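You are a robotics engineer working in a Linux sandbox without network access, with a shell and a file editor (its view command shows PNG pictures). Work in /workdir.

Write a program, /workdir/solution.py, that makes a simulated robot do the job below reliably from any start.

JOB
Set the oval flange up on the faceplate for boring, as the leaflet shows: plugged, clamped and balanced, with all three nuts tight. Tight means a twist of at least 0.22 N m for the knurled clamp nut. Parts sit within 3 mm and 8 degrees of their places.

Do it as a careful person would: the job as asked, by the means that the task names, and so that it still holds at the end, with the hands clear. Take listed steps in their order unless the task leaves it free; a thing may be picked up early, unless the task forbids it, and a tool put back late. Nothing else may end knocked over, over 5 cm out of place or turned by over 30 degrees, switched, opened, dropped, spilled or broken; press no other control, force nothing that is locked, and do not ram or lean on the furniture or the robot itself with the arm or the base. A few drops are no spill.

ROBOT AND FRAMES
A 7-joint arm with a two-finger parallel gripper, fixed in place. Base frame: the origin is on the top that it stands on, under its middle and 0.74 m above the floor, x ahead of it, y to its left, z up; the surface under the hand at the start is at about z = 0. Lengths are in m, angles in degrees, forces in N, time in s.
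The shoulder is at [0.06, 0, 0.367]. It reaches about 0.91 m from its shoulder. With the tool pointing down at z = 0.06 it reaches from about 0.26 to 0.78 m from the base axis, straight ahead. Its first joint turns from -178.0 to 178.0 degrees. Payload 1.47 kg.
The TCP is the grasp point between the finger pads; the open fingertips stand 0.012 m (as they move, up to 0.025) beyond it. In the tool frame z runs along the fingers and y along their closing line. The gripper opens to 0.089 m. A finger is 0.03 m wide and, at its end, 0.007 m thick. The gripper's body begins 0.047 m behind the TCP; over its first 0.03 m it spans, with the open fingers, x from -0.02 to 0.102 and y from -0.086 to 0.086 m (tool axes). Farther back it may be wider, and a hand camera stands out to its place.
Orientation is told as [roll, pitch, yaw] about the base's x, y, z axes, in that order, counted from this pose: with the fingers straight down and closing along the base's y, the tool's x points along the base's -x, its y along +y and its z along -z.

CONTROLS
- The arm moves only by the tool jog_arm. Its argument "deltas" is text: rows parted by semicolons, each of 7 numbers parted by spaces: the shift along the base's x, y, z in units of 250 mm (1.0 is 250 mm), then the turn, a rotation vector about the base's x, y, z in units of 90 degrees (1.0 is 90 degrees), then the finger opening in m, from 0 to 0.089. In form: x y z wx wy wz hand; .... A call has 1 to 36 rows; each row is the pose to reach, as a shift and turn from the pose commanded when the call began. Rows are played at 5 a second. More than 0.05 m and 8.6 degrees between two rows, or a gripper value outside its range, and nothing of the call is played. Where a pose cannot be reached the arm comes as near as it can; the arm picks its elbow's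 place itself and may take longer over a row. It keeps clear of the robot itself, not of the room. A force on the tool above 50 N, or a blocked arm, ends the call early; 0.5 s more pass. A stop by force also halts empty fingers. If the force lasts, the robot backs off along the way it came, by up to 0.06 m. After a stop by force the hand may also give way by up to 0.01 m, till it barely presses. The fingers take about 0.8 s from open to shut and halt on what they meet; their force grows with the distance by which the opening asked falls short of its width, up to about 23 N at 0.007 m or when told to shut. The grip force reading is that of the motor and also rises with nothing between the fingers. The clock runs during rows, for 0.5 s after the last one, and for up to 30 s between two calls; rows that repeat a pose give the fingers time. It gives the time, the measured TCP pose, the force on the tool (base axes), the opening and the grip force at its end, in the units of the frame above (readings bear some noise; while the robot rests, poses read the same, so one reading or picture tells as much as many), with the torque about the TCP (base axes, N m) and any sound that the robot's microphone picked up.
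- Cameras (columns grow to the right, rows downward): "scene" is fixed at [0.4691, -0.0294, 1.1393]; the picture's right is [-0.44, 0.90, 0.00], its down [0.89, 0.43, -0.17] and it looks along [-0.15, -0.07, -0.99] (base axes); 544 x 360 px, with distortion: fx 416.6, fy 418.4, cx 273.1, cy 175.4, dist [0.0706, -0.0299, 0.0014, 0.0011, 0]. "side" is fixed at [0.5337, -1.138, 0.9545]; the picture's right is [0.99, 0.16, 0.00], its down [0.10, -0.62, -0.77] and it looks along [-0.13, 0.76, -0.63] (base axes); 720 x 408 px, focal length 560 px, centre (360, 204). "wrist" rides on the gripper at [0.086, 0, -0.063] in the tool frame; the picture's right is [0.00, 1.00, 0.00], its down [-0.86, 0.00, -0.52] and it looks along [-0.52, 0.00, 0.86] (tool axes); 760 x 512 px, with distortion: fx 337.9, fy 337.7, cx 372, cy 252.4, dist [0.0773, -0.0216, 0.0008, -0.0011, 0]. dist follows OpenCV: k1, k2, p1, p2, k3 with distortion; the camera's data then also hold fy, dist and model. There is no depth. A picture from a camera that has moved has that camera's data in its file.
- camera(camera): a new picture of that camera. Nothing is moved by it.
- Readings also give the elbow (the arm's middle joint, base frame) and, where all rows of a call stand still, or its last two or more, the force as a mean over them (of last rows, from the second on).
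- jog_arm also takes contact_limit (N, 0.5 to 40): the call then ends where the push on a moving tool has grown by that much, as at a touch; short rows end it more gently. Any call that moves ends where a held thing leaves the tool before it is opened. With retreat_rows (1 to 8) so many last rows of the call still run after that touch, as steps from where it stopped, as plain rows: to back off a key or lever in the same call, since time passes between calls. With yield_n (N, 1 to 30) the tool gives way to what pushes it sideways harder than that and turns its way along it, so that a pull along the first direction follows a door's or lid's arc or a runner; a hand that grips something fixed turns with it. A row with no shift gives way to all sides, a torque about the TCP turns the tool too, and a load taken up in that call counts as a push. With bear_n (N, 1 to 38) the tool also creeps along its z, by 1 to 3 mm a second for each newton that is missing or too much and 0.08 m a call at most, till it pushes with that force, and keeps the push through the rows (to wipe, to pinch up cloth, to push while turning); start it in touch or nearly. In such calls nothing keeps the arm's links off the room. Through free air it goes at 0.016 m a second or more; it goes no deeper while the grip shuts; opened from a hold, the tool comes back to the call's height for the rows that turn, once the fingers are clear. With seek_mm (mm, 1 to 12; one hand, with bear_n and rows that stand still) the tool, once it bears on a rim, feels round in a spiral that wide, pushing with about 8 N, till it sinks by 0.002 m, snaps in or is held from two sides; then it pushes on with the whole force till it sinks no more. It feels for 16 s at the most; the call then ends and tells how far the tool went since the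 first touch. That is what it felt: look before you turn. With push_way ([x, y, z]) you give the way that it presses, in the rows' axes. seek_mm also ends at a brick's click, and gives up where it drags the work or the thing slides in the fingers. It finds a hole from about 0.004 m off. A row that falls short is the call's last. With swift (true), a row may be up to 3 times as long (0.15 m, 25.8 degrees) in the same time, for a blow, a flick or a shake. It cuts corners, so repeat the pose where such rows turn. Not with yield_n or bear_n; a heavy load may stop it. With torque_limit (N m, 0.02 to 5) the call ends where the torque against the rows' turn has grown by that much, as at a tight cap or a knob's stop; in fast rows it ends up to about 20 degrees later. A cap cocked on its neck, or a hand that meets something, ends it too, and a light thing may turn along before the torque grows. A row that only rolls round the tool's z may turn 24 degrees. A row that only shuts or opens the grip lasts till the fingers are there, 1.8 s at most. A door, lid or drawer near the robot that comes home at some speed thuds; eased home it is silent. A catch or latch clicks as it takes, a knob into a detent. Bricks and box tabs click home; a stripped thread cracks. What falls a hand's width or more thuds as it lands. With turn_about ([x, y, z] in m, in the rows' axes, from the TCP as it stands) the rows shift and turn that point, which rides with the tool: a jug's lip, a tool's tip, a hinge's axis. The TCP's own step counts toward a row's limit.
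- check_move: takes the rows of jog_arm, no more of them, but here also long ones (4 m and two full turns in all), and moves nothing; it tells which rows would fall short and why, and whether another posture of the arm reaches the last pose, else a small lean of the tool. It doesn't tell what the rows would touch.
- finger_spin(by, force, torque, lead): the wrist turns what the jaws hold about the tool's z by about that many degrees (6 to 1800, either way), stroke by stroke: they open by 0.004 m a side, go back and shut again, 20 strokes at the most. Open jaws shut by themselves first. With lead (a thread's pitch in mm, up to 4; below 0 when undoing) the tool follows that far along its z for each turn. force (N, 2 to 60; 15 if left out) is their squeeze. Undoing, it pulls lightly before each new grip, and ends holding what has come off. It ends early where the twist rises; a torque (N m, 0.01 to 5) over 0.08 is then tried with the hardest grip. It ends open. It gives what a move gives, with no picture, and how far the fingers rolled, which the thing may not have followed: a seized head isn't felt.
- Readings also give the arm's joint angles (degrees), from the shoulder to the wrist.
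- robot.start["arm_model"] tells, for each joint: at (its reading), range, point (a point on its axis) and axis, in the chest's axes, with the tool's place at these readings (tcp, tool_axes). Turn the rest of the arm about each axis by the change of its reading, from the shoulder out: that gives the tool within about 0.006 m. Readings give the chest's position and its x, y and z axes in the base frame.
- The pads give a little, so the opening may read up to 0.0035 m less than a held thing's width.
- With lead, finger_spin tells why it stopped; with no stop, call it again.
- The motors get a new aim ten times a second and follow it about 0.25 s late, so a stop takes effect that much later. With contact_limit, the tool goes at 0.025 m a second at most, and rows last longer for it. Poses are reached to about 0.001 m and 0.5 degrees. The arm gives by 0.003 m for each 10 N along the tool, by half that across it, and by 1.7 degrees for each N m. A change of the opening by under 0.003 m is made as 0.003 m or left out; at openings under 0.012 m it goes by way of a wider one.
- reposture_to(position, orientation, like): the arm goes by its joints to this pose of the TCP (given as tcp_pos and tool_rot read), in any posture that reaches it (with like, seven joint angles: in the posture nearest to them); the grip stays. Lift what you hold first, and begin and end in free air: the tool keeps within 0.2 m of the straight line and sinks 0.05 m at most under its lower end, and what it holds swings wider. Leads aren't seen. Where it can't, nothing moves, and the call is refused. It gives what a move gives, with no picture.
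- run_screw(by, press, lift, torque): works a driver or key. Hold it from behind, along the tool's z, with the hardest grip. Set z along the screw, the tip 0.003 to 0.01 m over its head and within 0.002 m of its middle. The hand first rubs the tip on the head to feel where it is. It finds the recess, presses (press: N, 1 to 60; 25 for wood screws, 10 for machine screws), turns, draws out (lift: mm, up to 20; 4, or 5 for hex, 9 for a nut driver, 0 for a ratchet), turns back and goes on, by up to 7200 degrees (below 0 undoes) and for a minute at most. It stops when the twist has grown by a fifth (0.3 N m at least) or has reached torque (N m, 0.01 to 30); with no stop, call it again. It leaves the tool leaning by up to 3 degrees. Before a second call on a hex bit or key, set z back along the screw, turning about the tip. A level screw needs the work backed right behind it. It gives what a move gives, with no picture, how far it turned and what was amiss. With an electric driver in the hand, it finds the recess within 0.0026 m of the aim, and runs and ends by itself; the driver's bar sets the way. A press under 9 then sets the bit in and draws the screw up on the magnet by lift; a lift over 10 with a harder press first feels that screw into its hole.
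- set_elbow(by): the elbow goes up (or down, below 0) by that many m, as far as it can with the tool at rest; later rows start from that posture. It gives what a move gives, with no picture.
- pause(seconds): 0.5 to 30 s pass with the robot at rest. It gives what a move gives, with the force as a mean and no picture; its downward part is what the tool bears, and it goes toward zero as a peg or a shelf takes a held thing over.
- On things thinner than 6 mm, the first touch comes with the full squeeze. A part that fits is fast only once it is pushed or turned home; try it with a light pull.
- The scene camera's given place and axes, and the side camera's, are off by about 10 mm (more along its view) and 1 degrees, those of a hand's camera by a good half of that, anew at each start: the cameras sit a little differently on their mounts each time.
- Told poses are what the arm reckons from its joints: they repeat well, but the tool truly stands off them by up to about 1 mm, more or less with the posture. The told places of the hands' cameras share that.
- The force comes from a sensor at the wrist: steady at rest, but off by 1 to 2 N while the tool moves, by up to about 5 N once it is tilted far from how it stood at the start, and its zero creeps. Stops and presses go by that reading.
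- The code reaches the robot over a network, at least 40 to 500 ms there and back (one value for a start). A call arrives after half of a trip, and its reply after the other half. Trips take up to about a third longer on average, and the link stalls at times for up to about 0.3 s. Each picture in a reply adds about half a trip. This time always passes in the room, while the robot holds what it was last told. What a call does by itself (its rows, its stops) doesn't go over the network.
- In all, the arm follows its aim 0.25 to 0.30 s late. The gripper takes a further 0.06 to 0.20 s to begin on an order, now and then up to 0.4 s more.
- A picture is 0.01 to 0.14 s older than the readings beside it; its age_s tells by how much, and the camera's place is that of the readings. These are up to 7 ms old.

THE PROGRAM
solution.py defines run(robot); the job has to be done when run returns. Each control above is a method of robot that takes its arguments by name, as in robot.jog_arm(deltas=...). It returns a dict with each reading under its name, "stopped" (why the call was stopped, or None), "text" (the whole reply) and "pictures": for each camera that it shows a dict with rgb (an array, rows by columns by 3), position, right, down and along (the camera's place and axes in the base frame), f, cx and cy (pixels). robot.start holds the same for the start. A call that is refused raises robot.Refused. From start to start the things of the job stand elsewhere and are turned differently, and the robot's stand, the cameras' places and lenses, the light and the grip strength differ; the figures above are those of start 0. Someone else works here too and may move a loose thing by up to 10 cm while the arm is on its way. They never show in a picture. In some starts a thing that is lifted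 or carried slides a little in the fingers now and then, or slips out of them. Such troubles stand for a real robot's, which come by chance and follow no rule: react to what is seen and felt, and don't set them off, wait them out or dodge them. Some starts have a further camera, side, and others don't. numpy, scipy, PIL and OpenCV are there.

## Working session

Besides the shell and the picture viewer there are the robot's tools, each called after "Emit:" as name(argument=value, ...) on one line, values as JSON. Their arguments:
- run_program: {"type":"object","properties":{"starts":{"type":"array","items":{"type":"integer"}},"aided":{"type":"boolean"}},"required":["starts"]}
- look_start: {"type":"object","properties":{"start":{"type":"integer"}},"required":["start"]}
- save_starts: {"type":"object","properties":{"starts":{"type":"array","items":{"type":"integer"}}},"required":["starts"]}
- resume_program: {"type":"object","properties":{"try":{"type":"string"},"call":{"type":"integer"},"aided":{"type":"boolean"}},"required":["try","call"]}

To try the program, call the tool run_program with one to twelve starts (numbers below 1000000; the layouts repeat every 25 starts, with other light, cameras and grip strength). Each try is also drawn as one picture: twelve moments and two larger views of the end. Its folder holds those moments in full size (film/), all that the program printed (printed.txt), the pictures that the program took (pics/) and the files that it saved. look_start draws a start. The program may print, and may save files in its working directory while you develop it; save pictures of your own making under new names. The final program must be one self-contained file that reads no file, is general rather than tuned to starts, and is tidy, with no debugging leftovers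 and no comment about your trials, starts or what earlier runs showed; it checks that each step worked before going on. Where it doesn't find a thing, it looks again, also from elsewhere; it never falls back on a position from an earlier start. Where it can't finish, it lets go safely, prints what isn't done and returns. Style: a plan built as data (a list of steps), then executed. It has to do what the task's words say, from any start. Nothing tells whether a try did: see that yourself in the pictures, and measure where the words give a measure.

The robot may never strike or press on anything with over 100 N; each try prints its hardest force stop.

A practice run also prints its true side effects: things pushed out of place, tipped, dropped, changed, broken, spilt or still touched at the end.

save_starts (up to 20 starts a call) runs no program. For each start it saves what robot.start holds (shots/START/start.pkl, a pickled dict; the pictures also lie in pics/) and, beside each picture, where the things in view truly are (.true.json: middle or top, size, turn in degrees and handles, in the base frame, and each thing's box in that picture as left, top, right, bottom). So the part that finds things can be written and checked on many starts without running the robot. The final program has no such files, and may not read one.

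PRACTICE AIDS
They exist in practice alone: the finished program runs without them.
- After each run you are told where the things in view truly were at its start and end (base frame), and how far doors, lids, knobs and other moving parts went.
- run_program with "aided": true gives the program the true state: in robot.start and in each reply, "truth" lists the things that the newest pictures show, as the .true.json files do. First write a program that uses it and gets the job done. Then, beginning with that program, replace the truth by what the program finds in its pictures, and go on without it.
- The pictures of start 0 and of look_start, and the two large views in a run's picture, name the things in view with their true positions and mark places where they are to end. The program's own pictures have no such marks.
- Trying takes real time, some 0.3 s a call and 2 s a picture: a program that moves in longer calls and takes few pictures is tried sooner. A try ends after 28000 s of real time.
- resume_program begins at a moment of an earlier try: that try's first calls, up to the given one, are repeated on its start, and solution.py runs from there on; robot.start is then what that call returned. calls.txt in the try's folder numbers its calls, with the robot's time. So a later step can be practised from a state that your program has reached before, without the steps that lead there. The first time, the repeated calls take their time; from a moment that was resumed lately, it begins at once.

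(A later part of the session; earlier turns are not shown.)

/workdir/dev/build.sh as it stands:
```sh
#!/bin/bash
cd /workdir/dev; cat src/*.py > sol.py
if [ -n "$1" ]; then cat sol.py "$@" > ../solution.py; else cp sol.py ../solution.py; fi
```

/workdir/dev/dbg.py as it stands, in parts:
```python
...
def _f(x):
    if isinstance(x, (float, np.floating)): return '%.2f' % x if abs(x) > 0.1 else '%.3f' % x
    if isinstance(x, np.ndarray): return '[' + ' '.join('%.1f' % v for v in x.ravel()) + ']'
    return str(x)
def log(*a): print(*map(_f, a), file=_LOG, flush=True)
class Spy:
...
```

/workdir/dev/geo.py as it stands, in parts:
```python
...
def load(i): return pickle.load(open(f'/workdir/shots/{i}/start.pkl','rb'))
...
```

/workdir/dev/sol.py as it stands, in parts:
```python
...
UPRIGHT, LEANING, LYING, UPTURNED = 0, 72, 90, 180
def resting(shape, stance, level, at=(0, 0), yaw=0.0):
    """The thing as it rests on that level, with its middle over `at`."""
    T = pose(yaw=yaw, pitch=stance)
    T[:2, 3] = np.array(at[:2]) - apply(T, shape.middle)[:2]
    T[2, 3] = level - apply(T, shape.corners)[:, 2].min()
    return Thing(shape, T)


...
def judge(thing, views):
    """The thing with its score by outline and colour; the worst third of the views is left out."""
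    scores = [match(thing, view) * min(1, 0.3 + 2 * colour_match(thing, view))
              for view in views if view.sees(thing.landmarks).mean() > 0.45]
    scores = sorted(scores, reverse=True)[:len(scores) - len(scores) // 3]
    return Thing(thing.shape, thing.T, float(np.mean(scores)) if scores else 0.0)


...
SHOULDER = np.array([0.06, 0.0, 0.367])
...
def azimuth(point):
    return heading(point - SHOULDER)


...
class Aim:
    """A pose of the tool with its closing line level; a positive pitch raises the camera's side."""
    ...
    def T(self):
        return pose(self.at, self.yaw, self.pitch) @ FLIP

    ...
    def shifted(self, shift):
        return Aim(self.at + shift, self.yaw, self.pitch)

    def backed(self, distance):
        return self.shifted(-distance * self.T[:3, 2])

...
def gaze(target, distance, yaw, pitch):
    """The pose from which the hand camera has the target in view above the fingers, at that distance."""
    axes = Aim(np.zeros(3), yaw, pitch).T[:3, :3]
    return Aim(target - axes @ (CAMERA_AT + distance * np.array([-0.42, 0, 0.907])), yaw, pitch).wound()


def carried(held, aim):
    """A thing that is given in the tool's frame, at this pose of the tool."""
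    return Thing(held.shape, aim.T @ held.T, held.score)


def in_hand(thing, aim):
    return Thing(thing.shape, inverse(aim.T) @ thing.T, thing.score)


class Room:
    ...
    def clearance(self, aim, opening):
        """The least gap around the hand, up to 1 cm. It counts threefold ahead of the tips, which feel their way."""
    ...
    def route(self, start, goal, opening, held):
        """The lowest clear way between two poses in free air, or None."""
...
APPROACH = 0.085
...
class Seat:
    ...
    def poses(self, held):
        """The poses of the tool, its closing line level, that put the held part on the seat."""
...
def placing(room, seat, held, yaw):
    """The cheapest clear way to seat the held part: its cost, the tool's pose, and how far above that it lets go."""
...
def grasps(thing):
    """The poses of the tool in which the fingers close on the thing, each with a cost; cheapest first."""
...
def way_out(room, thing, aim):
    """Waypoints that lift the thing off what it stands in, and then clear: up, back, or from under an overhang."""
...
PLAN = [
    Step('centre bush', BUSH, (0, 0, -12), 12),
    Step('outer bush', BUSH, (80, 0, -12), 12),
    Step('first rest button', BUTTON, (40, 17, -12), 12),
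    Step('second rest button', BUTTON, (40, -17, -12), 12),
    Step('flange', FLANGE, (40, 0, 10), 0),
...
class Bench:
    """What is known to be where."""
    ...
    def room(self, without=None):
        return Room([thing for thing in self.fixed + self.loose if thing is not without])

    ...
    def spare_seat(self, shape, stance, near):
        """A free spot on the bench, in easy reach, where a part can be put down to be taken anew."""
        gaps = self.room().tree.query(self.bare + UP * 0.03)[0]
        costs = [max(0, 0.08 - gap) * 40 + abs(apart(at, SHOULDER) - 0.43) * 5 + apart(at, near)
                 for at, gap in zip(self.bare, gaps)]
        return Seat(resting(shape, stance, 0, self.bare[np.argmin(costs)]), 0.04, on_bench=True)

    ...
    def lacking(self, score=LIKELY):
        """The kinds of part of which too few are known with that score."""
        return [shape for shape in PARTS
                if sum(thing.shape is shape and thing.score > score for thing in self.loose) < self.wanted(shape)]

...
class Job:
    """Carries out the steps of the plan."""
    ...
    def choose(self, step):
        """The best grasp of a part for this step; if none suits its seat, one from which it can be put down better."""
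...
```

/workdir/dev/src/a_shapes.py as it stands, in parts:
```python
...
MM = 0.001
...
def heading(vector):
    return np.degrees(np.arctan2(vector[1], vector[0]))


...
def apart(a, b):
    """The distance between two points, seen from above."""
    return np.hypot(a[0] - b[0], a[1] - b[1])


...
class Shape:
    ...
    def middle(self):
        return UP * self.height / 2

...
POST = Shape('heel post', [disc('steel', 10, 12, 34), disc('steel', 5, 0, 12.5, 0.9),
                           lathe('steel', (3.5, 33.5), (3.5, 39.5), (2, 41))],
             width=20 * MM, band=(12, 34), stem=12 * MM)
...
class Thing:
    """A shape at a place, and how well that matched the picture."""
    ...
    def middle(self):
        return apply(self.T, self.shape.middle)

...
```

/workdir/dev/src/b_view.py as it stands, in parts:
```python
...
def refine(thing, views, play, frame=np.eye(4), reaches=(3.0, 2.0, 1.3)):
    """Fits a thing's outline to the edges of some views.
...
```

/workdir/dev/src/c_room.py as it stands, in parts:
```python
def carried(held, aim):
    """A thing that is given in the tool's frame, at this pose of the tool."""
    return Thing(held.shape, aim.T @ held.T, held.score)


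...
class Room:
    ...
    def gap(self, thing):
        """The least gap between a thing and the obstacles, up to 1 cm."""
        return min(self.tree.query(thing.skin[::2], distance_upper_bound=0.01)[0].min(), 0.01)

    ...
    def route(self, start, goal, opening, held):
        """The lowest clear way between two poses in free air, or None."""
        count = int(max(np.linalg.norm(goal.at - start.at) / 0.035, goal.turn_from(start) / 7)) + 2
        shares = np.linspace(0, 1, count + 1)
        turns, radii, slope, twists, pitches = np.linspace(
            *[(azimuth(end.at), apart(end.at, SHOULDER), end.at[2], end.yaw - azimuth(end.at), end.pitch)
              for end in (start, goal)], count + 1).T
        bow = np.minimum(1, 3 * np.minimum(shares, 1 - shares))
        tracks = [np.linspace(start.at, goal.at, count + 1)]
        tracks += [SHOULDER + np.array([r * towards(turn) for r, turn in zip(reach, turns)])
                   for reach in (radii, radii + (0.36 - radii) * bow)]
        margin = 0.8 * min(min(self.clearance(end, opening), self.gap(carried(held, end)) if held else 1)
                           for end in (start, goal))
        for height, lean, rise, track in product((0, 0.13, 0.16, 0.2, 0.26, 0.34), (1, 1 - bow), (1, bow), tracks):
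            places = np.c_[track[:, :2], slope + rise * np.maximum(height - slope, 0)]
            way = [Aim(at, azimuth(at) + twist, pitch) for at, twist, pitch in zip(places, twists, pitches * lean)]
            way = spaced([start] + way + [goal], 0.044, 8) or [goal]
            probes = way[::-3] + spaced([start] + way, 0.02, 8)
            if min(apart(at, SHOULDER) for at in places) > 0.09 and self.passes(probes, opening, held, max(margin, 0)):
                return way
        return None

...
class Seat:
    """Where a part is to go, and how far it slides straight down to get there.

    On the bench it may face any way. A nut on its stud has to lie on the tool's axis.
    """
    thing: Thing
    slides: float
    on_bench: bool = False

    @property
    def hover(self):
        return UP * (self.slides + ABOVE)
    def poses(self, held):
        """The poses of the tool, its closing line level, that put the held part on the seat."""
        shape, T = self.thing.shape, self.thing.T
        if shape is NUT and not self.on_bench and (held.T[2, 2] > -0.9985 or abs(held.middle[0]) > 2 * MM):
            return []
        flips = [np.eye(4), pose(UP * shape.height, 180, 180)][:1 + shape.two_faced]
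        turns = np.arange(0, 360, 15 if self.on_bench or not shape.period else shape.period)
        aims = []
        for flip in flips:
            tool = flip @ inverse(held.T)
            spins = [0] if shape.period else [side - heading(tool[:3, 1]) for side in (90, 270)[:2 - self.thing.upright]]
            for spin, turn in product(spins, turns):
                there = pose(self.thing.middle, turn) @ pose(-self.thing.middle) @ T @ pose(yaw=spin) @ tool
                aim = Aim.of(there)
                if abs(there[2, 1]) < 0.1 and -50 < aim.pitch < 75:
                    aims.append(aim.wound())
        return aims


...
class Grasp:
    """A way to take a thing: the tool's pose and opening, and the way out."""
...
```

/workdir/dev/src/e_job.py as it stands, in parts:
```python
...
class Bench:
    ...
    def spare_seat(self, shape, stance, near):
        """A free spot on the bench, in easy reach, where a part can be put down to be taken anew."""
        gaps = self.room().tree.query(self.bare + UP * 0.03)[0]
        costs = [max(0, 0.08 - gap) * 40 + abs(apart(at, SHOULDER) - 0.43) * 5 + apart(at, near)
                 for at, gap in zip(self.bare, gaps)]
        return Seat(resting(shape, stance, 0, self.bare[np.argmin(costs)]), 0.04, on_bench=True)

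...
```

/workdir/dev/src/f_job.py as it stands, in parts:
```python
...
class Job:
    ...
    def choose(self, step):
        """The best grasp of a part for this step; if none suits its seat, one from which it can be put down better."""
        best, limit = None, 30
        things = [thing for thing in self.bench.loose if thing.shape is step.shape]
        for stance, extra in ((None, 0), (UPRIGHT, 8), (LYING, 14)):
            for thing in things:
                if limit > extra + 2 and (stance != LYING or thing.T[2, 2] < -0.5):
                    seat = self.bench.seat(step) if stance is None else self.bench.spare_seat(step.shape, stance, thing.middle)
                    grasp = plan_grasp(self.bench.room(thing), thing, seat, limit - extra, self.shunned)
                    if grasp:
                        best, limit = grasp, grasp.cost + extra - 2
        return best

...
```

```bash
cd /workdir/dev; cat > t15.py <<'EOF'
from tr import *
import time,sys
SH={s.name:s for s in list(globals().values()) if isinstance(s,Shape)}
def bench(i):
    p,f,l,bare=pickle.load(open(f'bench{i}.pkl','rb')); B=Bench.__new__(Bench); B.plate=p; B.bare=bare; B.fitted={}
    B.furniture=[Thing(SH[n],T) for n,T in f]; B.loose=[Thing(SH[n],T,s) for n,T,s in l if s>.5]; return B
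def job(i):
    J=Job.__new__(Job); J.bench=bench(i); J.shunned=[]; J.held=None; return J
if __name__=='__main__':
  for i in map(int,sys.argv[1:]):
    J=job(i); B=J.bench; at=gaze(B.plate[:3,3],.25,azimuth(B.plate[:3,3])+300,0); out=[]; t0=time.time()
    for step in PLAN:
      for k in range(3):
        seat=B.seat(step); t1=time.time()
        g=J.choose(step)
        if g is None:
            L=[t for t in B.loose if t.shape is step.shape]
            out.append(f'{step.what} NONE{[t.middle.round(3) for t in L]}')
            if L: B.loose.remove(L[0])
            break
        t=g.thing; r1=B.room().route(at,g.aim.backed(APPROACH),g.opening,None); B.loose.remove(t)
        held=in_hand(t,g.aim); c,a,d=placing(B.room(),seat,held,g.aim.yaw); spare=''
        if a is None:
            for stance in (UPRIGHT,LYING):
                seat=B.spare_seat(t.shape,stance,t.middle); c,a,d=placing(B.room(),seat,held,g.aim.yaw)
                if a: break
            spare='>B'; th=carried(held,a); B.loose.append(resting(t.shape,stance,0,th.middle,heading(th.T[:3,1])-90 if stance==UPRIGHT else heading(th.T[:3,2])))
        r2=B.room().route(g.way_out[-1],a.shifted(seat.hover),t.shape.width,held); at=a.backed(.06)
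        out.append('%s%s %.0f p%d%s%s%s'%(step.what.split()[-1][:3],spare,g.cost,g.aim.pitch,'' if r1 else ' R1!','' if r2 else ' R2!',' T%.0f'%(time.time()-t1) if time.time()-t1>3 else ''))
        if not spare: break
      B.fitted[step]=B.seat(step).thing
    print(i,'t%.0f'%(time.time()-t0),'|'.join(out),flush=True)
EOF
./build.sh; (timeout 560 python t15.py 0 1 2 3 4 5 > o1.txt 2>&1 &) ; timeout 560 python t15.py 6 7 8 9 10 11 > o2.txt 2>&1; sleep 5; cat o1.txt o2.txt
```

```text
0 t27 bus 3 p0|bus 3 p0|but 3 p0|but 3 p0 T3|fla 1 p0|plu 2 p-10|plu 2 p-10|pos 1 p0|pos 1 p0|str 4 p0|str 3 p0|wei 2 p0|wei 2 p0|was 3 p10|was 3 p0|was 4 p0 T5|nut 2 p0|nut 2 p0|nut 2 p0
1 t64 bus 3 p0|bus 5 p-10 T6|but 3 p0|but 5 p0 T9|fla 3 p20 T7|plu 3 p0 T8|plu 1 p0|pos 1 p0|pos 1 p0|str 4 p0|str 3 p0|wei 1 p0|wei 1 p0|was 3 p0|was 3 p10|was 6 p10 T8|nut 2 p0|nut>B 3 p20 T10|nut 2 p0 T4|nut>B 5 p30 T5|nut 2 p0
2 t34 bus 3 p0|bus 12 p-30 T7|but 3 p0|but 3 p0|fla 1 p0|plu 1 p0|plu 1 p0|pos 1 p0|pos 2 p0|str 4 p0|str 4 p0|wei 1 p0|wei 2 p0|was 3 p0|was 3 p10|was 5 p10 T6|nut 2 p0|nut 2 p0|nut>B 3 p20 T6|nut 2 p0
3 t29 bus 3 p0|bus 3 p0|but 3 p0|but 3 p0|fla 1 p0|plu 1 p0|plu 1 p0|pos 1 p0|pos 1 p0|str 5 p0|str 3 p0|wei 3 p10|wei 9 p40 T5|was 3 p0|was 3 p10|was 4 p0 T3|nut 2 p0|nut 2 p0|nut>B 4 p30 T6|nut 2 p0
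4 t57 bus 3 p0|bus 3 p0|but 3 p0|but 4 p0 T5|fla 2 p10|plu 1 p0|plu 1 p0|pos 1 p0|pos 3 p-10 T4|str 4 p0|str 3 p0|wei 2 p0|wei 2 p0|was 3 p0|was 3 p0|was 4 p0 T4|nut 2 p0 T11|nut>B 3 p20 T11|nut 2 p0 T6|nut>B 3 p20 T6|nut 2 p0
6 t56 bus 5 p-10 T7|bus 6 p-20 T8|but 4 p0 T3|but 4 p0 T4|fla 1 p0|plu 2 p-10|plu 1 p0|pos 2 p0|pos 3 p0 T5|str 4 p0|str 4 p0|wei 8 p20 T13|wei 2 p0|was 3 p0|was 3 p0|was 4 p0 T5|nut 2 p0|nut 2 p0|nut 2 p0
7 t29 bus 3 p0|bus 3 p0|but 4 p10 T8|but 4 p0|fla 1 p0|plu 1 p0|plu 1 p0|pos 1 p0|second heel post NONE[array([0.34, 0.31, 0.01])]|str 4 p0|str 4 p0|wei 1 p0|wei 3 p10|was 3 p10|was 3 p10|was 4 p0 T3|nut 2 p0|nut 2 p0|nut 2 p0
8 t28 bus 3 p0|bus 3 p0|but 3 p0|but 4 p0 T4|fla 1 p0|plu 1 p0|plu 1 p0|pos 2 p0 T10|pos 1 p0|str 3 p0|str 8 p-10|wei 1 p0|wei 1 p0|was 3 p0|was 3 p0|was 4 p0 T4|nut 2 p0|nut 2 p0|nut 2 p0
9 t49 bus 3 p0|bus 3 p0|but 5 p0 T10|but 6 p0 T17|fla 1 p0|plu 2 p0|plu 3 p-10 T3|pos 1 p0|pos 1 p0|str 3 p0|str 7 p0|wei 1 p0|wei 7 p30 T6|was 3 p0|was 3 p10|was 4 p0 T4|nut 2 p0|nut 4 p0|nut 2 p0
10 t36 bus 3 p0|bus 3 p0|but 3 p0|but 3 p0|fla 1 p0|plu 1 p0|plu 1 p0|pos 1 p0|pos 1 p0|str 4 p0|str 4 p0|wei 1 p0|wei 1 p0|was 3 p0|was 3 p10|was 5 p10 T5|nut 2 p0|nut>B 5 p40 T8|nut 2 p0 T4|nut>B 4 p30 T5|nut 2 p0
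11 t42 bus 3 p0|bus 11 p-30 T8|but 3 p0|but 5 p10 T10|fla 1 p0|plu 1 p0|plu 1 p0|pos 2 p0|pos 1 p0|str 4 p0|str 3 p0|wei 1 p0|wei 5 p20 T4|was 3 p10|was 3 p10|was 7 p20 T8|nut 2 p0|nut 2 p0|nut 2 p0
```

```bash
cd /workdir/dev; cat o1.txt | tail -n +6; cat > t18.py <<'EOF'
from t15 import *
J=job(7); B=J.bench
for s in PLAN[:8]: B.fitted[s]=B.seat(s).thing
t=[t for t in B.loose if t.shape is POST and not t.standing][0]
print(t.T, azimuth(t.middle), heading(t.T[:3,2]), [(o.shape.name,round(apart(o.middle,t.middle),3)) for o in B.loose+B.furniture if apart(o.middle,t.middle)<.15])
room=B.room(t); seat=B.seat(PLAN[8]); spare=B.spare_seat(POST,UPRIGHT,t.middle)
print(seat.thing.middle, spare.thing.middle)
best={}
for cost,aim in grasps(t):
    c=room.clearance(aim,0.026); k=(round(aim.yaw),aim.pitch)
    if k not in best or c>best[k][0]: best[k]=(c,cost,aim)
for k,(c,cost,aim) in sorted(best.items()):
    held=in_hand(t,aim)
    print(k,round(aim.twist),'clear %.1f cost %.1f'%(c*1000,cost),[ (len(s.poses(held)), {round(a.pitch) for a in s.poses(held)}, round(placing(room,s,held,aim.yaw)[0],1)) for s in (seat,spare)])
EOF
python t18.py
```

```text
[[-0.01 -0.87  0.5   0.33]
 [-0.01  0.5   0.87  0.29]
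 [-1.    0.   -0.01  0.01]
 [ 0.    0.    0.    1.  ]] 47.833477300739794 60.04957055501259 [('locating plug', np.float64(0.097)), ('heel post', np.float64(0.09)), ('heel post', np.float64(0.0)), ('strap clamp', np.float64(0.095)), ('strap clamp', np.float64(0.062))]
[ 0.45 -0.17  0.05] [0.27 0.37 0.02]
(240, -30) 192 clear 1.5 cost 3.5 [(24, {61}, inf), (24, {61}, inf)]
(240, -20) 192 clear 2.9 cost 3.2 [(24, {71}, inf), (24, {71}, inf)]
(240, -10) 192 clear 5.0 cost 2.9 [(0, set(), inf), (0, set(), inf)]
(240, 0) 192 clear 7.8 cost 0.9 [(0, set(), inf), (0, set(), inf)]
(240, 10) 192 clear 5.0 cost 3.0 [(0, set(), inf), (0, set(), inf)]
(240, 20) 192 clear 2.9 cost 3.3 [(0, set(), inf), (0, set(), inf)]
(240, 30) 192 clear 1.5 cost 3.6 [(0, set(), inf), (0, set(), inf)]
(240, 40) 192 clear 1.0 cost 4.2 [(0, set(), inf), (0, set(), inf)]
(240, 50) 192 clear 1.3 cost 4.9 [(0, set(), inf), (0, set(), inf)]
(240, 60) 192 clear -3.0 cost 5.3 [(0, set(), inf), (0, set(), inf)]
(240, 70) 192 clear -5.0 cost 6.3 [(0, set(), inf), (0, set(), inf)]
```

```bash
cd /workdir/dev; cat o1.txt | tail -n +6; cat >> t18.py <<'EOF'
print()
for cost,aim in grasps(t):
    if aim.pitch in (-30,-20):
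        held=in_hand(t,aim); c=room.clearance(aim,0.026)
        P=spare.poses(held); a=min(P,key=lambda a:a.cost)
        print(aim.pitch,(held.middle*1000).round(1),'c %.1f'%(c*1000),'cost %.1f'%a.cost,round(a.twist),round(a.stretch,3),'%.1f'%(1000*room.clearance(a,.026)),[round(1000*room.clearance(x,.026),1) for x in (a.backed(.03),a.backed(.06))], 'seat', max(round(1000*room.clearance(x,.026),1) for x in seat.poses(held)))
import pickle
S=pickle.load(open('/workdir/shots/0/start.pkl','rb'))
print(S['arm_model'])
EOF
python t18.py | tail -n +14; ps aux | grep t15 | head
```

```text
5 t74 bus 3 p0|bus 7 p-20 T6|but 4 p0 T3|but 5 p-10 R1! R2! T9|fla 2 p-10|plu 1 p0|plu 1 p0|pos 1 p0|pos 4 p0 T9|str 3 p0|str 4 p0|wei 4 p10 T3|wei 2 p0|was 3 p0|was 3 p0|was 4 p0 T6|nut 2 p0|nut>B 3 p-20 T16|nut 2 p0 T7|nut>B 3 p20 T7|nut 2 p0
(240, 50) 192 clear 1.3 cost 4.9 [(0, set(), inf), (0, set(), inf)]
(240, 60) 192 clear -3.0 cost 5.3 [(0, set(), inf), (0, set(), inf)]
(240, 70) 192 clear -5.0 cost 6.3 [(0, set(), inf), (0, set(), inf)]

-20 [-2.4  0.  16.3] c -13.4 cost 4.2 164 0.283 -5.0 [np.float64(-5.0), np.float64(-5.0)] seat 0.0
-30 [-2.2  0.  16.7] c -18.5 cost 3.1 180 0.279 -5.0 [np.float64(-5.0), np.float64(-5.0)] seat 0.0
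-20 [-2.4  0.  13.3] c -21.9 cost 4.2 164 0.285 -5.0 [np.float64(-5.0), np.float64(-5.0)] seat 0.0
-20 [-2.4  0.  18.8] c -6.4 cost 4.2 164 0.281 -5.0 [np.float64(-5.0), np.float64(-5.0)] seat 0.0
-20 [ 2.6  0.  16.3] c -8.3 cost 4.2 164 0.285 -5.0 [np.float64(-5.0), np.float64(-5.0)] seat 0.0
-20 [-7.4  0.  16.3] c -18.6 cost 4.2 164 0.281 -5.0 [np.float64(-5.0), np.float64(-5.0)] seat 0.0
-30 [-2.2  0.  13.7] c -26.3 cost 3.1 180 0.282 -5.0 [np.float64(-5.0), np.float64(-5.0)] seat 0.0
-30 [-2.2 -0.  19.2] c -12.0 cost 3.1 180 0.277 -5.0 [np.float64(-5.0), np.float64(-5.0)] seat 0.0
-30 [ 2.8  0.  16.7] c -11.0 cost 3.1 180 0.28 -5.0 [np.float64(-5.0), np.float64(-5.0)] seat 0.0
-30 [-7.2  0.  16.7] c -26.0 cost 3.1 180 0.279 -5.0 [np.float64(-5.0), np.float64(-5.0)] seat 0.0
-20 [ 2.6  0.  13.3] c -16.7 cost 4.2 164 0.287 -5.0 [np.float64(-5.0), np.float64(-5.0)] seat 0.0
-20 [-7.4  0.  13.3] c -27.0 cost 4.2 164 0.283 -5.0 [np.float64(-5.0), np.float64(-5.0)] seat 0.0
-20 [ 2.6  0.  18.8] c -1.2 cost 4.2 164 0.283 -5.0 [np.float64(-5.0), np.float64(-5.0)] seat 0.0
-20 [-7.4  0.  18.8] c -11.5 cost 4.2 164 0.278 -5.0 [np.float64(-5.0), np.float64(-5.0)] seat 0.0
-30 [ 2.8  0.  13.7] c -18.8 cost 3.1 180 0.283 -5.0 [np.float64(-5.0), np.float64(-5.0)] seat 0.0
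-30 [-7.2  0.  13.7] c -33.8 cost 3.1 180 0.282 -5.0 [np.float64(-5.0), np.float64(-5.0)] seat 0.0
-30 [ 2.8  0.  19.2] c -4.5 cost 3.1 180 0.277 -5.0 [np.float64(-5.0), np.float64(-5.0)] seat 0.0
-30 [-7.2  0.  19.2] c -19.5 cost 3.1 180 0.277 -5.0 [np.float64(-5.0), np.float64(-5.0)] seat 0.3
-20 [ 6.6  0.  16.3] c -4.2 cost 4.2 164 0.287 -8.2 [np.float64(-5.0), np.float64(-5.0)] seat 0.0
-20 [-11.4   0.   16.3] c -22.7 cost 4.2 164 0.279 -5.0 [np.float64(-5.0), np.float64(-5.0)] seat 2.7
-30 [ 6.8  0.  16.7] c -5.0 cost 3.1 180 0.28 -7.5 [np.float64(-5.0), np.float64(-5.0)] seat 0.0
-30 [-11.2  -0.   16.7] c -32.0 cost 3.1 180 0.279 -5.0 [np.float64(-5.0), np.float64(-5.0)] seat 1.5
-20 [ 6.6  0.  13.3] c -12.6 cost 4.2 164 0.289 -11.2 [np.float64(-5.0), np.float64(-5.0)] seat 0.0
-20 [-11.4   0.   13.3] c -31.1 cost 4.2 164 0.282 -5.0 [np.float64(-5.0), np.float64(-5.0)] seat 1.7
-20 [ 6.6  0.  18.8] c 2.9 cost 4.2 164 0.284 -5.8 [np.float64(-5.0), np.float64(-5.0)] seat 0.0
-20 [-11.4   0.   18.8] c -15.6 cost 4.2 211 0.295 5.8 [10.0, 10.0] seat 3.4
-30 [ 6.8  0.  13.7] c -12.8 cost 3.1 180 0.283 -11.9 [np.float64(-5.0), np.float64(-5.0)] seat 0.0
-30 [-11.2   0.   13.7] c -39.8 cost 3.1 180 0.282 -5.0 [np.float64(-5.0), np.float64(-5.0)] seat 0.4
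-30 [ 6.8  0.  19.2] c 1.5 cost 3.1 180 0.277 -5.0 [np.float64(-5.0), np.float64(-5.0)] seat 0.0
-30 [-11.2   0.   19.2] c -25.5 cost 3.1 180 0.276 -5.0 [np.float64(-5.0), np.float64(-5.0)] seat 2.9
{'at': [-52.93, -8.35, 3.44, 129.32, 0.54, 59.08, 130.16], 'range': [[-175.0, 175.0], [-116.0, 118.0], [-175.0, 175.0], [-3.0, 181.0], [-175.0, 175.0], [-95.0, 178.0], [-175.0, 175.0]], 'point': [[0.06, 0.0, 0.0], [0.06, 0.0, 0.0], [0.0344, 0.0339, 0.2899], [0.0681, -0.0055, 0.2975], [0.2839, -0.2599, 0.1876], [0.2839, -0.2599, 0.1876], [0.3328, -0.3179, 0.0905]], 'axis': [[0.0, 0.0, 1.0], [0.7979, 0.6028, 0.0], [-0.0875, 0.1158, 0.9894], [0.7607, 0.649, -0.0087], [0.553, -0.6551, -0.5149], [0.7639, 0.6454, -0.0006], [-0.0012, 0.0005, -1.0]], 'slides': [False, False, False, False, False, False, False], 'tcp': [0.3326, -0.3178, -0.0593], 'tool_axes': [[-1.0, -0.0006, 0.0012], [-0.0006, 1.0, 0.0005], [-0.0012, 0.0005, -1.0]]}
agent     3089  0.0  0.0   4320  2692 ?        S    17:50   0:00 grep t15
```

```bash
cd /workdir/dev; python - <<'EOF'
import re
def sub(f,a,b):
    s=open(f).read(); assert s.count(a)==1,(f,a,s.count(a)); open(f,'w').write(s.replace(a,b))
sub('src/c_room.py',"""        turns = np.arange(0, 360, 15 if self.on_bench or not shape.period else shape.period)
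""","""        turns = np.arange(0, 360, 15 if self.on_bench or not shape.period else shape.period)
        if not self.thing.upright:
            turns = np.arange(-60, 61, 15)
""")
sub('src/c_room.py',"""    On the bench it may face any way. A nut on its stud has to lie on the tool's axis.""","""    On the bench it may face any way, unless it lies. A nut on its stud has to be on the tool's axis.""")
sub('src/e_job.py','''        """A free spot on the bench, in easy reach, where a part can be put down to be taken anew."""''','''        """A free spot on the bench where a part can be put down to be taken anew; if it lies, with its top inward."""''')
sub('src/e_job.py',"""        return Seat(resting(shape, stance, 0, self.bare[np.argmin(costs)]), 0.04, on_bench=True)""","""        spot = self.bare[np.argmin(costs)]
        return Seat(resting(shape, stance, 0, spot, azimuth(spot) + 180), 0.04, on_bench=True)""")
sub('src/f_job.py',"(stance != LYING or thing.T[2, 2] < -0.5)","not (stance == LYING and thing.upright)")
EOF
./build.sh; python t15.py 7; cat > t18.py <<'EOF'
from t15 import *
J=job(5); B=J.bench
for s in PLAN[:3]:
    g=J.choose(s); B.loose.remove(g.thing); B.fitted[s]=B.seat(s).thing
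g=J.choose(PLAN[3]); print(g.thing.middle,g.aim.at,g.aim.twist,g.aim.pitch,g.aim.wrist,g.aim.stretch,apart(g.aim.wrist,SHOULDER))
for a in [g.aim,g.aim.backed(APPROACH)]+g.way_out: print(a.at,a.in_reach,a.stretch,apart(a.wrist,SHOULDER),apart(a.at,SHOULDER),B.room(g.thing).clearance(a,g.opening))
print(azimuth(g.aim.at), azimuth(B.plate[:3,3]), B.plate[:3,3])
EOF
python t18.py
```

```text
7 t34 bus 3 p0|bus 3 p0|but 4 p10 T7|but 4 p0|fla 1 p0|plu 1 p0|plu 1 p0|pos 1 p0|pos>B 2 p0|pos>B 7 p60 T5|pos 1 p0|str 4 p0|str 4 p0|wei 1 p0|wei 3 p10|was 3 p10|was 3 p10|was 4 p0 T3|nut 2 p0|nut 2 p0|nut 2 p0
[ 0.5  -0.03  0.01] [ 0.5  -0.03  0.04] 254.0628518925855 -10 [ 0.44 -0.    0.29] 0.3855853592050692 0.37724959076150044
[ 0.5  -0.03  0.04] True 0.3855853592050692 0.37724959076150044 0.4388588271543187 0.009695316083310413
[ 0.5  -0.02  0.12] True 0.38256463135677604 0.3825440683385406 0.4431390339972076 0.009786199874919039
[ 0.5  -0.03  0.04] True 0.38476807756317905 0.37723638930903214 0.4388588271543187 0.009000723370683129
[ 0.5  -0.02  0.09] True 0.38121578123936717 0.3802924153448203 0.44132184157388593 0.009000723411930606
[ 0.5  -0.02  0.12] True 0.38022940948356704 0.38022598962610377 0.44132184157388593 0.004898288298958384
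-4.062851892585504 -61.30381120662785 [ 0.22 -0.3   0.05]
```

```bash
cd /workdir/dev; python - <<'EOF'
def sub(f,a,b):
    s=open(f).read(); assert s.count(a)==1,(f,a,s.count(a)); open(f,'w').write(s.replace(a,b))
sub('src/c_room.py',"""        margin = 0.8 * min(min(self.clearance(end, opening), self.gap(carried(held, end)) if held else 1)
                           for end in (start, goal))
        for height, lean, rise, track in product((0, 0.13, 0.16, 0.2, 0.26, 0.34), (1, 1 - bow), (1, bow), tracks):
""","""        margin = 0.8 * min(min(self.clearance(end, opening), self.gap(carried(held, end)) if held else 1)
                           for end in (start, goal))
        for margin, height, lean, rise, track in product((margin, min(margin, 2.5 * MM)), LEVELS, (1, 1 - bow), (1, bow), tracks):
""")
sub('src/c_room.py',"""def carried(held, aim):""","""LEVELS = (0, 0.13, 0.16, 0.2, 0.26, 0.34)


def carried(held, aim):""")
EOF
cat > wrap.py <<'EOF'
def _d(x):
    if isinstance(x, Aim): return 'Aim(%s y%.0f tw%.0f p%.1f)' % (_f(x.at * 1000), x.yaw, x.twist, x.pitch)
    if isinstance(x, Thing): return '%s(%s z%s y%.0f s%.2f)' % (x.shape.name.split()[-1], _f(x.middle * 1000), np.round(x.T[:3, 2], 2).tolist(), heading(x.T[:3, 0]), x.score)
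    if isinstance(x, Grasp): return 'Grasp(%.1f %s %s o%.0f)' % (x.cost, _d(x.thing), _d(x.aim), x.opening * 1000)
    if isinstance(x, Step): return x.what
    if isinstance(x, Seat): return 'seat' + ('B' if x.on_bench else '')
    if isinstance(x, (float, np.floating)): return '%.1fmm' % (x * 1000)
    if isinstance(x, np.ndarray): return _f(x * 1000)
    if isinstance(x, (View, list, Search)): return ''
    return str(x)
def _wrap(cls, name, after=None):
    f = getattr(cls, name)
    def g(self, *a):
        t0 = time.process_time()
        try: r = f(self, *a)
        except Exception as e:
            log('!', name, *map(_d, a), type(e).__name__, e); raise
        log('>', name, *map(_d, a), '=', _d(r), after(self, *a) if after else '', 'cpu%.0f' % (time.process_time() - t0) if time.process_time() - t0 > 2 else '')
        return r
    setattr(cls, name, g)
for _n in ('choose', 'recognise', 'line_up', 'lower', 'feel_in', 'put_down', 'screw_down', 'recover', 'do', 'comb', 'search', 'survey'):
    _wrap(Job, _n)
_wrap(Job, 'fetch', lambda s, *a: _d(s.held))
_wrap(Job, 'measure_hold', lambda s, *a: _d(s.held))
def _seen(s, step, views):
    t = s.bench.seat(step).thing
    return _d(t) + _d(judge(refine(t, views, (1.5, 1.5, 1.5, 1, 1, 2 if t.shape.period else 0.01)), views))
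_wrap(Job, 'sits', _seen)
_wrap(Bench, 'update', lambda s, *a: ' '.join('%s%.0f%s' % (t.shape.name.split()[-1][:3], t.score * 100, '' if t.upright else '*') for t in s.loose) + ' lacking ' + str([x.name for x in s.lacking()]))
_run = run
def run(robot):
    spy = Spy(robot)
    try: _run(spy)
    except Exception:
        log(traceback.format_exc()); print('CRASH', traceback.format_exc()[-300:])
    import resource
    log('END real', time.time() - spy.t0, 'cpu', time.process_time(), 'rss', resource.getrusage(0).ru_maxrss // 1000, spy.real)
EOF
./build.sh dbg.py wrap.py; python t15.py 5; python -c "
import sys; sys.path.insert(0,'/workdir'); import os; os.chdir('/tmp'); import solution"
```

```text
5 t85 bus 3 p0|bus 7 p-20 T7|but 4 p0 T4|but 5 p-10 T11|fla 2 p-10|plu 1 p0|plu 1 p0|pos 1 p0|pos 4 p0 T11|str 3 p0|str 4 p0|wei 4 p10 T4|wei 2 p0|was 3 p0|was 3 p0|was 4 p0 T6|nut 2 p0|nut>B 3 p-20 T17|nut 2 p0 T8|nut>B 3 p20 T8|nut 2 p0
```

Emit:
run_program(starts=[50,52,53,57,59,61])

```text
start 50: the program ran to its end; ended at 1072 s after 284 calls; force stops 1, the hardest at 52 N; side effects: none; picture: runs/012_start50/film.png
truly, at the start (base frame, m): oval flange middle [0.416, 0.078, 0.014], turned -138.0 degrees; locating bush middle [0.159, 0.264, 0.011], turned -63.0 degrees; rest button middle [0.342, -0.206, 0.011], turned 26.0 degrees; red locating plug middle [0.27, -0.052, 0.021], turned -75.0 degrees; heel post middle [0.222, 0.242, 0.021], turned -21.0 degrees; blue strap clamp middle [0.289, 0.219, 0.005], turned 118.0 degrees; locating bush middle [0.336, 0.187, 0.011], turned 144.0 degrees; rest button middle [0.294, 0.144, 0.011], turned 160.0 degrees; red locating plug middle [0.254, -0.125, 0.021], turned 146.0 degrees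; heel post middle [0.346, 0.274, 0.021], turned 38.0 degrees; blue strap clamp middle [0.256, 0.371, 0.005], turned 121.0 degrees; large balance weight middle [0.688, -0.21, 0.007], turned -70.0 degrees; small balance weight middle [0.545, -0.341, 0.007], turned 9.0 degrees; thick clamp washer middle [0.585, -0.246, 0.023], turned -46.0 degrees; thick clamp washer middle [0.619, -0.28, 0.023], turned -46.0 degrees; thick clamp washer middle [0.652, -0.315, 0.023], turned -46.0 degrees
truly, at the end (base frame, m): oval flange middle [0.435, -0.117, 0.07], turned 135.0 degrees; locating bush middle [0.463, -0.145, 0.045], turned -73.0 degrees; rest button middle [0.447, -0.105, 0.045], turned 16.0 degrees; red locating plug middle [0.407, -0.088, 0.067], turned -75.0 degrees; heel post middle [0.487, -0.064, 0.055], turned -21.0 degrees; blue strap clamp middle [0.399, -0.152, 0.073], turned 135.0 degrees; locating bush middle [0.407, -0.088, 0.045], turned 144.0 degrees; rest button middle [0.423, -0.129, 0.045], turned 159.0 degrees; red locating plug middle [0.463, -0.145, 0.067], turned 145.0 degrees; heel post middle [0.382, -0.169, 0.055], turned 28.0 degrees; blue strap clamp middle [0.472, -0.081, 0.073], turned -45.0 degrees; large balance weight middle [0.356, -0.037, 0.053], turned -66.0 degrees; small balance weight middle [0.356, -0.037, 0.067], turned 4.0 degrees; thick clamp washer middle [0.404, -0.148, 0.081], turned 28.0 degrees; thick clamp washer middle [0.467, -0.086, 0.081], turned 28.0 degrees; thick clamp washer middle [0.356, -0.037, 0.076], turned -47.0 degrees
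The flange is set up, and all three nuts are tight.

start 52: the program ran to its end; ended at 1198 s after 320 calls; force stops 0; side effects: none; picture: runs/012_start52/film.png
truly, at the start (base frame, m): oval flange middle [0.496, -0.004, 0.014], turned -56.0 degrees; locating bush middle [0.16, 0.012, 0.019], turned -35.0 degrees; rest button middle [0.478, 0.277, 0.011], turned 26.0 degrees; red locating plug middle [0.353, 0.097, 0.021], turned 57.0 degrees; heel post middle [0.248, -0.18, 0.021], turned -64.0 degrees; blue strap clamp middle [0.416, 0.211, 0.005], turned -22.0 degrees; locating bush middle [0.329, -0.212, 0.011], turned 133.0 degrees; rest button middle [0.322, -0.3, 0.011], turned 52.0 degrees; red locating plug middle [0.423, 0.129, 0.021], turned 134.0 degrees; heel post middle [0.264, 0.283, 0.021], turned 1.0 degrees; blue strap clamp middle [0.391, 0.313, 0.005], turned 172.0 degrees; large balance weight middle [0.494, -0.434, 0.007], turned 151.0 degrees; small balance weight middle [0.709, -0.255, 0.007], turned 166.0 degrees; thick clamp washer middle [0.552, -0.378, 0.023], turned -37.0 degrees; thick clamp washer middle [0.59, -0.407, 0.023], turned -37.0 degrees; thick clamp washer middle [0.629, -0.437, 0.023], turned -37.0 degrees
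truly, at the end (base frame, m): oval flange middle [0.506, -0.187, 0.07], turned -45.0 degrees; locating bush middle [0.534, -0.216, 0.045], turned -31.0 degrees; red locating plug middle [0.534, -0.216, 0.067], turned 7.0 degrees; heel post middle [0.453, -0.24, 0.055], turned 7.0 degrees; blue strap clamp middle [0.541, -0.151, 0.073], turned -45.0 degrees; locating bush middle [0.478, -0.159, 0.045], turned 128.0 degrees; rest button middle [0.518, -0.175, 0.045], turned 132.0 degrees; red locating plug middle [0.478, -0.159, 0.067], turned 135.0 degrees; heel post middle [0.558, -0.135, 0.055], turned -5.0 degrees; blue strap clamp middle [0.47, -0.223, 0.073], turned 135.0 degrees; large balance weight middle [0.426, -0.108, 0.053], turned 146.0 degrees; small balance weight middle [0.426, -0.108, 0.067], turned 171.0 degrees; thick clamp washer middle [0.475, -0.218, 0.081], turned 48.0 degrees; thick clamp washer middle [0.536, -0.156, 0.081], turned 44.0 degrees; thick clamp washer middle [0.426, -0.108, 0.076], turned -39.0 degrees; knurled clamp nut middle [0.475, -0.218, 0.092], turned -1.0 degrees
outer bush: the arm stopped on its way
first rest button: the rest button does not sit right
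The flange is set up, and all three nuts are tight.

start 53: the program ran to its end; ended at 342 s after 148 calls; force stops 0; side effects: none; picture: runs/012_start53/film.png
truly, at the start (base frame, m): oval flange middle [0.457, 0.092, 0.014], turned 71.0 degrees; locating bush middle [0.392, -0.194, 0.011], turned -121.0 degrees; rest button middle [0.372, 0.174, 0.011], turned 147.0 degrees; red locating plug middle [0.37, -0.093, 0.021], turned -23.0 degrees; heel post middle [0.32, 0.258, 0.021], turned -36.0 degrees; blue strap clamp middle [0.499, 0.255, 0.005], turned -116.0 degrees; locating bush middle [0.413, 0.235, 0.011], turned 153.0 degrees; rest button middle [0.479, -0.331, 0.011], turned 15.0 degrees; red locating plug middle [0.264, 0.284, 0.021], turned 118.0 degrees; heel post middle [0.426, -0.003, 0.021], turned 129.0 degrees; blue strap clamp middle [0.34, 0.345, 0.005], turned 74.0 degrees; large balance weight middle [0.753, -0.242, 0.007], turned 42.0 degrees; small balance weight middle [0.821, -0.309, 0.007], turned 90.0 degrees; thick clamp washer middle [0.603, -0.282, 0.023], turned -71.0 degrees; thick clamp washer middle [0.618, -0.328, 0.023], turned -71.0 degrees; thick clamp washer middle [0.633, -0.373, 0.023], turned -71.0 degrees
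truly, at the end (base frame, m): oval flange middle [0.541, -0.152, 0.07], turned 135.0 degrees; locating bush middle [0.512, -0.123, 0.045], turned -131.0 degrees; rest button middle [0.553, -0.14, 0.045], turned 148.0 degrees; red locating plug middle [0.513, -0.123, 0.067], turned -32.0 degrees; heel post middle [0.35, 0.247, 0.01], turned -109.0 degrees; blue strap clamp middle [0.499, 0.255, 0.005], turned -116.0 degrees; locating bush middle [0.569, -0.18, 0.045], turned 153.0 degrees; rest button middle [0.529, -0.164, 0.045], turned 85.0 degrees; red locating plug middle [0.318, 0.33, 0.009], turned -96.0 degrees; heel post middle [0.426, -0.003, 0.021], turned 129.0 degrees; blue strap clamp middle [0.34, 0.345, 0.005], turned 74.0 degrees; large balance weight middle [0.753, -0.242, 0.007], turned 42.0 degrees; small balance weight middle [0.821, -0.309, 0.007], turned 90.0 degrees; thick clamp washer middle [0.603, -0.282, 0.023], turned -71.0 degrees; thick clamp washer middle [0.618, -0.328, 0.023], turned -71.0 degrees; thick clamp washer middle [0.633, -0.373, 0.023], turned -71.0 degrees
first rest button: the rest button does not sit right
centre plug: the locating plug has left the fingers
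outer plug: no locating plug can be reached
outer plug: no locating plug can be reached
outer plug: no locating plug can be reached
outer plug: no locating plug can be reached
outer plug: no locating plug can be reached
outer plug: no locating plug can be reached
outer plug: no locating plug can be reached
outer plug: no locating plug can be reached
outer plug: no locating plug can be reached
Stopped: the outer plug cannot be fitted
Not done: outer plug, first heel post, second heel post, first strap, second strap, large weight, small weight, first clamp washer, second clamp washer, weight washer, first clamp nut, second clamp nut, weight nut

start 57: the program ran to its end; ended at 1661 s after 704 calls; force stops 0; side effects: none; picture: runs/012_start57/film.png
truly, at the start (base frame, m): oval flange middle [0.441, 0.113, 0.014], turned -47.0 degrees; locating bush middle [0.338, -0.061, 0.011], turned -66.0 degrees; rest button middle [0.347, -0.113, 0.011], turned -51.0 degrees; red locating plug middle [0.43, 0.273, 0.021], turned 101.0 degrees; heel post middle [0.358, 0.219, 0.021], turned -160.0 degrees; blue strap clamp middle [0.303, 0.257, 0.005], turned -120.0 degrees; locating bush middle [0.428, 0.044, 0.011], turned 148.0 degrees; rest button middle [0.564, 0.015, 0.011], turned 44.0 degrees; red locating plug middle [0.352, 0.146, 0.021], turned 32.0 degrees; heel post middle [0.34, 0.308, 0.01], turned 150.0 degrees; blue strap clamp middle [0.412, 0.368, 0.005], turned 107.0 degrees; large balance weight middle [0.445, -0.286, 0.007], turned 153.0 degrees; small balance weight middle [0.674, -0.404, 0.007], turned 49.0 degrees; thick clamp washer middle [0.701, -0.167, 0.023], turned -79.0 degrees; thick clamp washer middle [0.71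, -0.214, 0.023], turned -79.0 degrees; thick clamp washer middle [0.72, -0.261, 0.023], turned -79.0 degrees
truly, at the end (base frame, m): oval flange middle [0.441, 0.113, 0.014], turned -47.0 degrees; locating bush middle [0.534, -0.144, 0.045], turned -71.0 degrees; rest button middle [0.347, -0.113, 0.011], turned -51.0 degrees; red locating plug middle [0.43, 0.273, 0.021], turned 101.0 degrees; heel post middle [0.358, 0.219, 0.021], turned -160.0 degrees; blue strap clamp middle [0.303, 0.257, 0.005], turned -120.0 degrees; locating bush middle [0.477, -0.088, 0.045], turned 153.0 degrees; rest button middle [0.564, 0.015, 0.011], turned 44.0 degrees; red locating plug middle [0.352, 0.146, 0.021], turned 32.0 degrees; heel post middle [0.34, 0.308, 0.01], turned 150.0 degrees; blue strap clamp middle [0.412, 0.368, 0.005], turned 107.0 degrees; large balance weight middle [0.445, -0.286, 0.007], turned 153.0 degrees; small balance weight middle [0.674, -0.404, 0.007], turned 49.0 degrees; thick clamp washer middle [0.701, -0.167, 0.023], turned -79.0 degrees; thick clamp washer middle [0.71, -0.214, 0.023], turned -79.0 degrees; thick clamp washer middle [0.72, -0.261, 0.023], turned -79.0 degrees
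centre bush: the locating bush is not where it was
outer bush: the locating bush does not sit right
outer bush: no locating bush can be reached
outer bush: no locating bush can be reached
outer bush: the locating bush is not where it was
outer bush: no locating bush can be reached
outer bush: no locating bush can be reached
outer bush: the locating bush is not where it was
outer bush: no locating bush can be reached
outer bush: no locating bush can be reached
Stopped: the outer bush cannot be fitted
Not done: outer bush, first rest button, second rest button, flange, centre plug, outer plug, first heel post, second heel post, first strap, second strap, large weight, small weight, first clamp washer, second clamp washer, weight washer, first clamp nut, second clamp nut, weight nut

start 59: the program ran to its end; ended at 709 s after 291 calls; force stops 1, the hardest at 50 N; side effects: none; picture: runs/012_start59/film.png
truly, at the start (base frame, m): oval flange middle [0.396, 0.08, 0.014], turned -52.0 degrees; locating bush middle [0.512, 0.046, 0.011], turned -46.0 degrees; rest button middle [0.384, -0.079, 0.011], turned 5.0 degrees; red locating plug middle [0.208, 0.131, 0.021], turned 36.0 degrees; heel post middle [0.532, -0.009, 0.021], turned -2.0 degrees; blue strap clamp middle [0.347, 0.161, 0.005], turned -43.0 degrees; locating bush middle [0.34, 0.236, 0.011], turned -175.0 degrees; rest button middle [0.372, -0.222, 0.011], turned 6.0 degrees; red locating plug middle [0.299, 0.118, 0.021], turned 147.0 degrees; heel post middle [0.585, -0.037, 0.021], turned 76.0 degrees; blue strap clamp middle [0.479, 0.162, 0.005], turned 93.0 degrees; large balance weight middle [0.616, -0.137, 0.007], turned 39.0 degrees; small balance weight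 middle [0.772, -0.37, 0.007], turned 156.0 degrees; thick clamp washer middle [0.535, -0.312, 0.023], turned -22.0 degrees; thick clamp washer middle [0.579, -0.33, 0.023], turned -22.0 degrees; thick clamp washer middle [0.624, -0.347, 0.023], turned -22.0 degrees
truly, at the end (base frame, m): oval flange middle [0.505, -0.186, 0.07], turned -44.0 degrees; locating bush middle [0.477, -0.159, 0.045], turned -46.0 degrees; red locating plug middle [0.534, -0.215, 0.067], turned 40.0 degrees; heel post middle [0.558, -0.135, 0.055], turned 38.0 degrees; blue strap clamp middle [0.542, -0.151, 0.073], turned -45.0 degrees; locating bush middle [0.534, -0.215, 0.045], turned 175.0 degrees; rest button middle [0.518, -0.175, 0.045], turned 47.0 degrees; red locating plug middle [0.477, -0.158, 0.067], turned 88.0 degrees; heel post middle [0.454, -0.239, 0.055], turned 126.0 degrees; blue strap clamp middle [0.434, 0.211, 0.005], turned 14.0 degrees; large balance weight middle [0.616, -0.137, 0.007], turned 39.0 degrees; small balance weight middle [0.772, -0.37, 0.007], turned 156.0 degrees; thick clamp washer middle [0.535, -0.312, 0.023], turned -22.0 degrees; thick clamp washer middle [0.579, -0.33, 0.023], turned -22.0 degrees; thick clamp washer middle [0.624, -0.347, 0.023], turned -22.0 degrees; knurled clamp nut middle [0.669, -0.209, 0.009], turned -87.0 degrees
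first rest button: the rest button is not where it was
Stopped: the second strap cannot be fitted
Not done: second strap, large weight, small weight, first clamp washer, second clamp washer, weight washer, first clamp nut, second clamp nut, weight nut

start 61: the program ran to its end; ended at 1094 s after 299 calls; force stops 0; side effects: none; picture: runs/012_start61/film.png
truly, at the start (base frame, m): oval flange middle [0.438, 0.146, 0.014], turned 109.0 degrees; locating bush middle [0.178, 0.038, 0.019], turned -22.0 degrees; rest button middle [0.384, -0.12, 0.011], turned -5.0 degrees; red locating plug middle [0.549, 0.002, 0.021], turned -163.0 degrees; heel post middle [0.293, 0.262, 0.021], turned -130.0 degrees; blue strap clamp middle [0.493, 0.245, 0.005], turned 54.0 degrees; locating bush middle [0.359, -0.071, 0.011], turned -56.0 degrees; rest button middle [0.4, -0.221, 0.011], turned -81.0 degrees; red locating plug middle [0.503, 0.061, 0.021], turned 28.0 degrees; heel post middle [0.482, -0.003, 0.021], turned -31.0 degrees; blue strap clamp middle [0.398, 0.271, 0.005], turned 63.0 degrees; large balance weight middle [0.695, -0.137, 0.007], turned 55.0 degrees; small balance weight middle [0.788, -0.258, 0.007], turned 124.0 degrees; thick clamp washer middle [0.67, -0.294, 0.023], turned -51.0 degrees; thick clamp washer middle [0.7, -0.332, 0.023], turned -51.0 degrees; thick clamp washer middle [0.73, -0.369, 0.023], turned -51.0 degrees
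truly, at the end (base frame, m): oval flange middle [0.541, -0.151, 0.07], turned 135.0 degrees; locating bush middle [0.57, -0.18, 0.045], turned 3.0 degrees; rest button middle [0.529, -0.164, 0.045], turned 38.0 degrees; red locating plug middle [0.513, -0.123, 0.067], turned 97.0 degrees; heel post middle [0.489, -0.204, 0.055], turned -136.0 degrees; blue strap clamp middle [0.577, -0.116, 0.073], turned -48.0 degrees; locating bush middle [0.513, -0.123, 0.045], turned -61.0 degrees; rest button middle [0.553, -0.14, 0.045], turned -21.0 degrees; red locating plug middle [0.57, -0.18, 0.067], turned -12.0 degrees; heel post middle [0.594, -0.1, 0.055], turned -70.0 degrees; blue strap clamp middle [0.505, -0.187, 0.073], turned 135.0 degrees; large balance weight middle [0.462, -0.073, 0.053], turned 50.0 degrees; small balance weight middle [0.462, -0.072, 0.067], turned 114.0 degrees; thick clamp washer middle [0.573, -0.121, 0.081], turned -4.0 degrees; thick clamp washer middle [0.51, -0.182, 0.081], turned 22.0 degrees; thick clamp washer middle [0.462, -0.072, 0.076], turned -67.0 degrees
first rest button: the rest button does not sit right
The flange is set up, and all three nuts are tight.
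```

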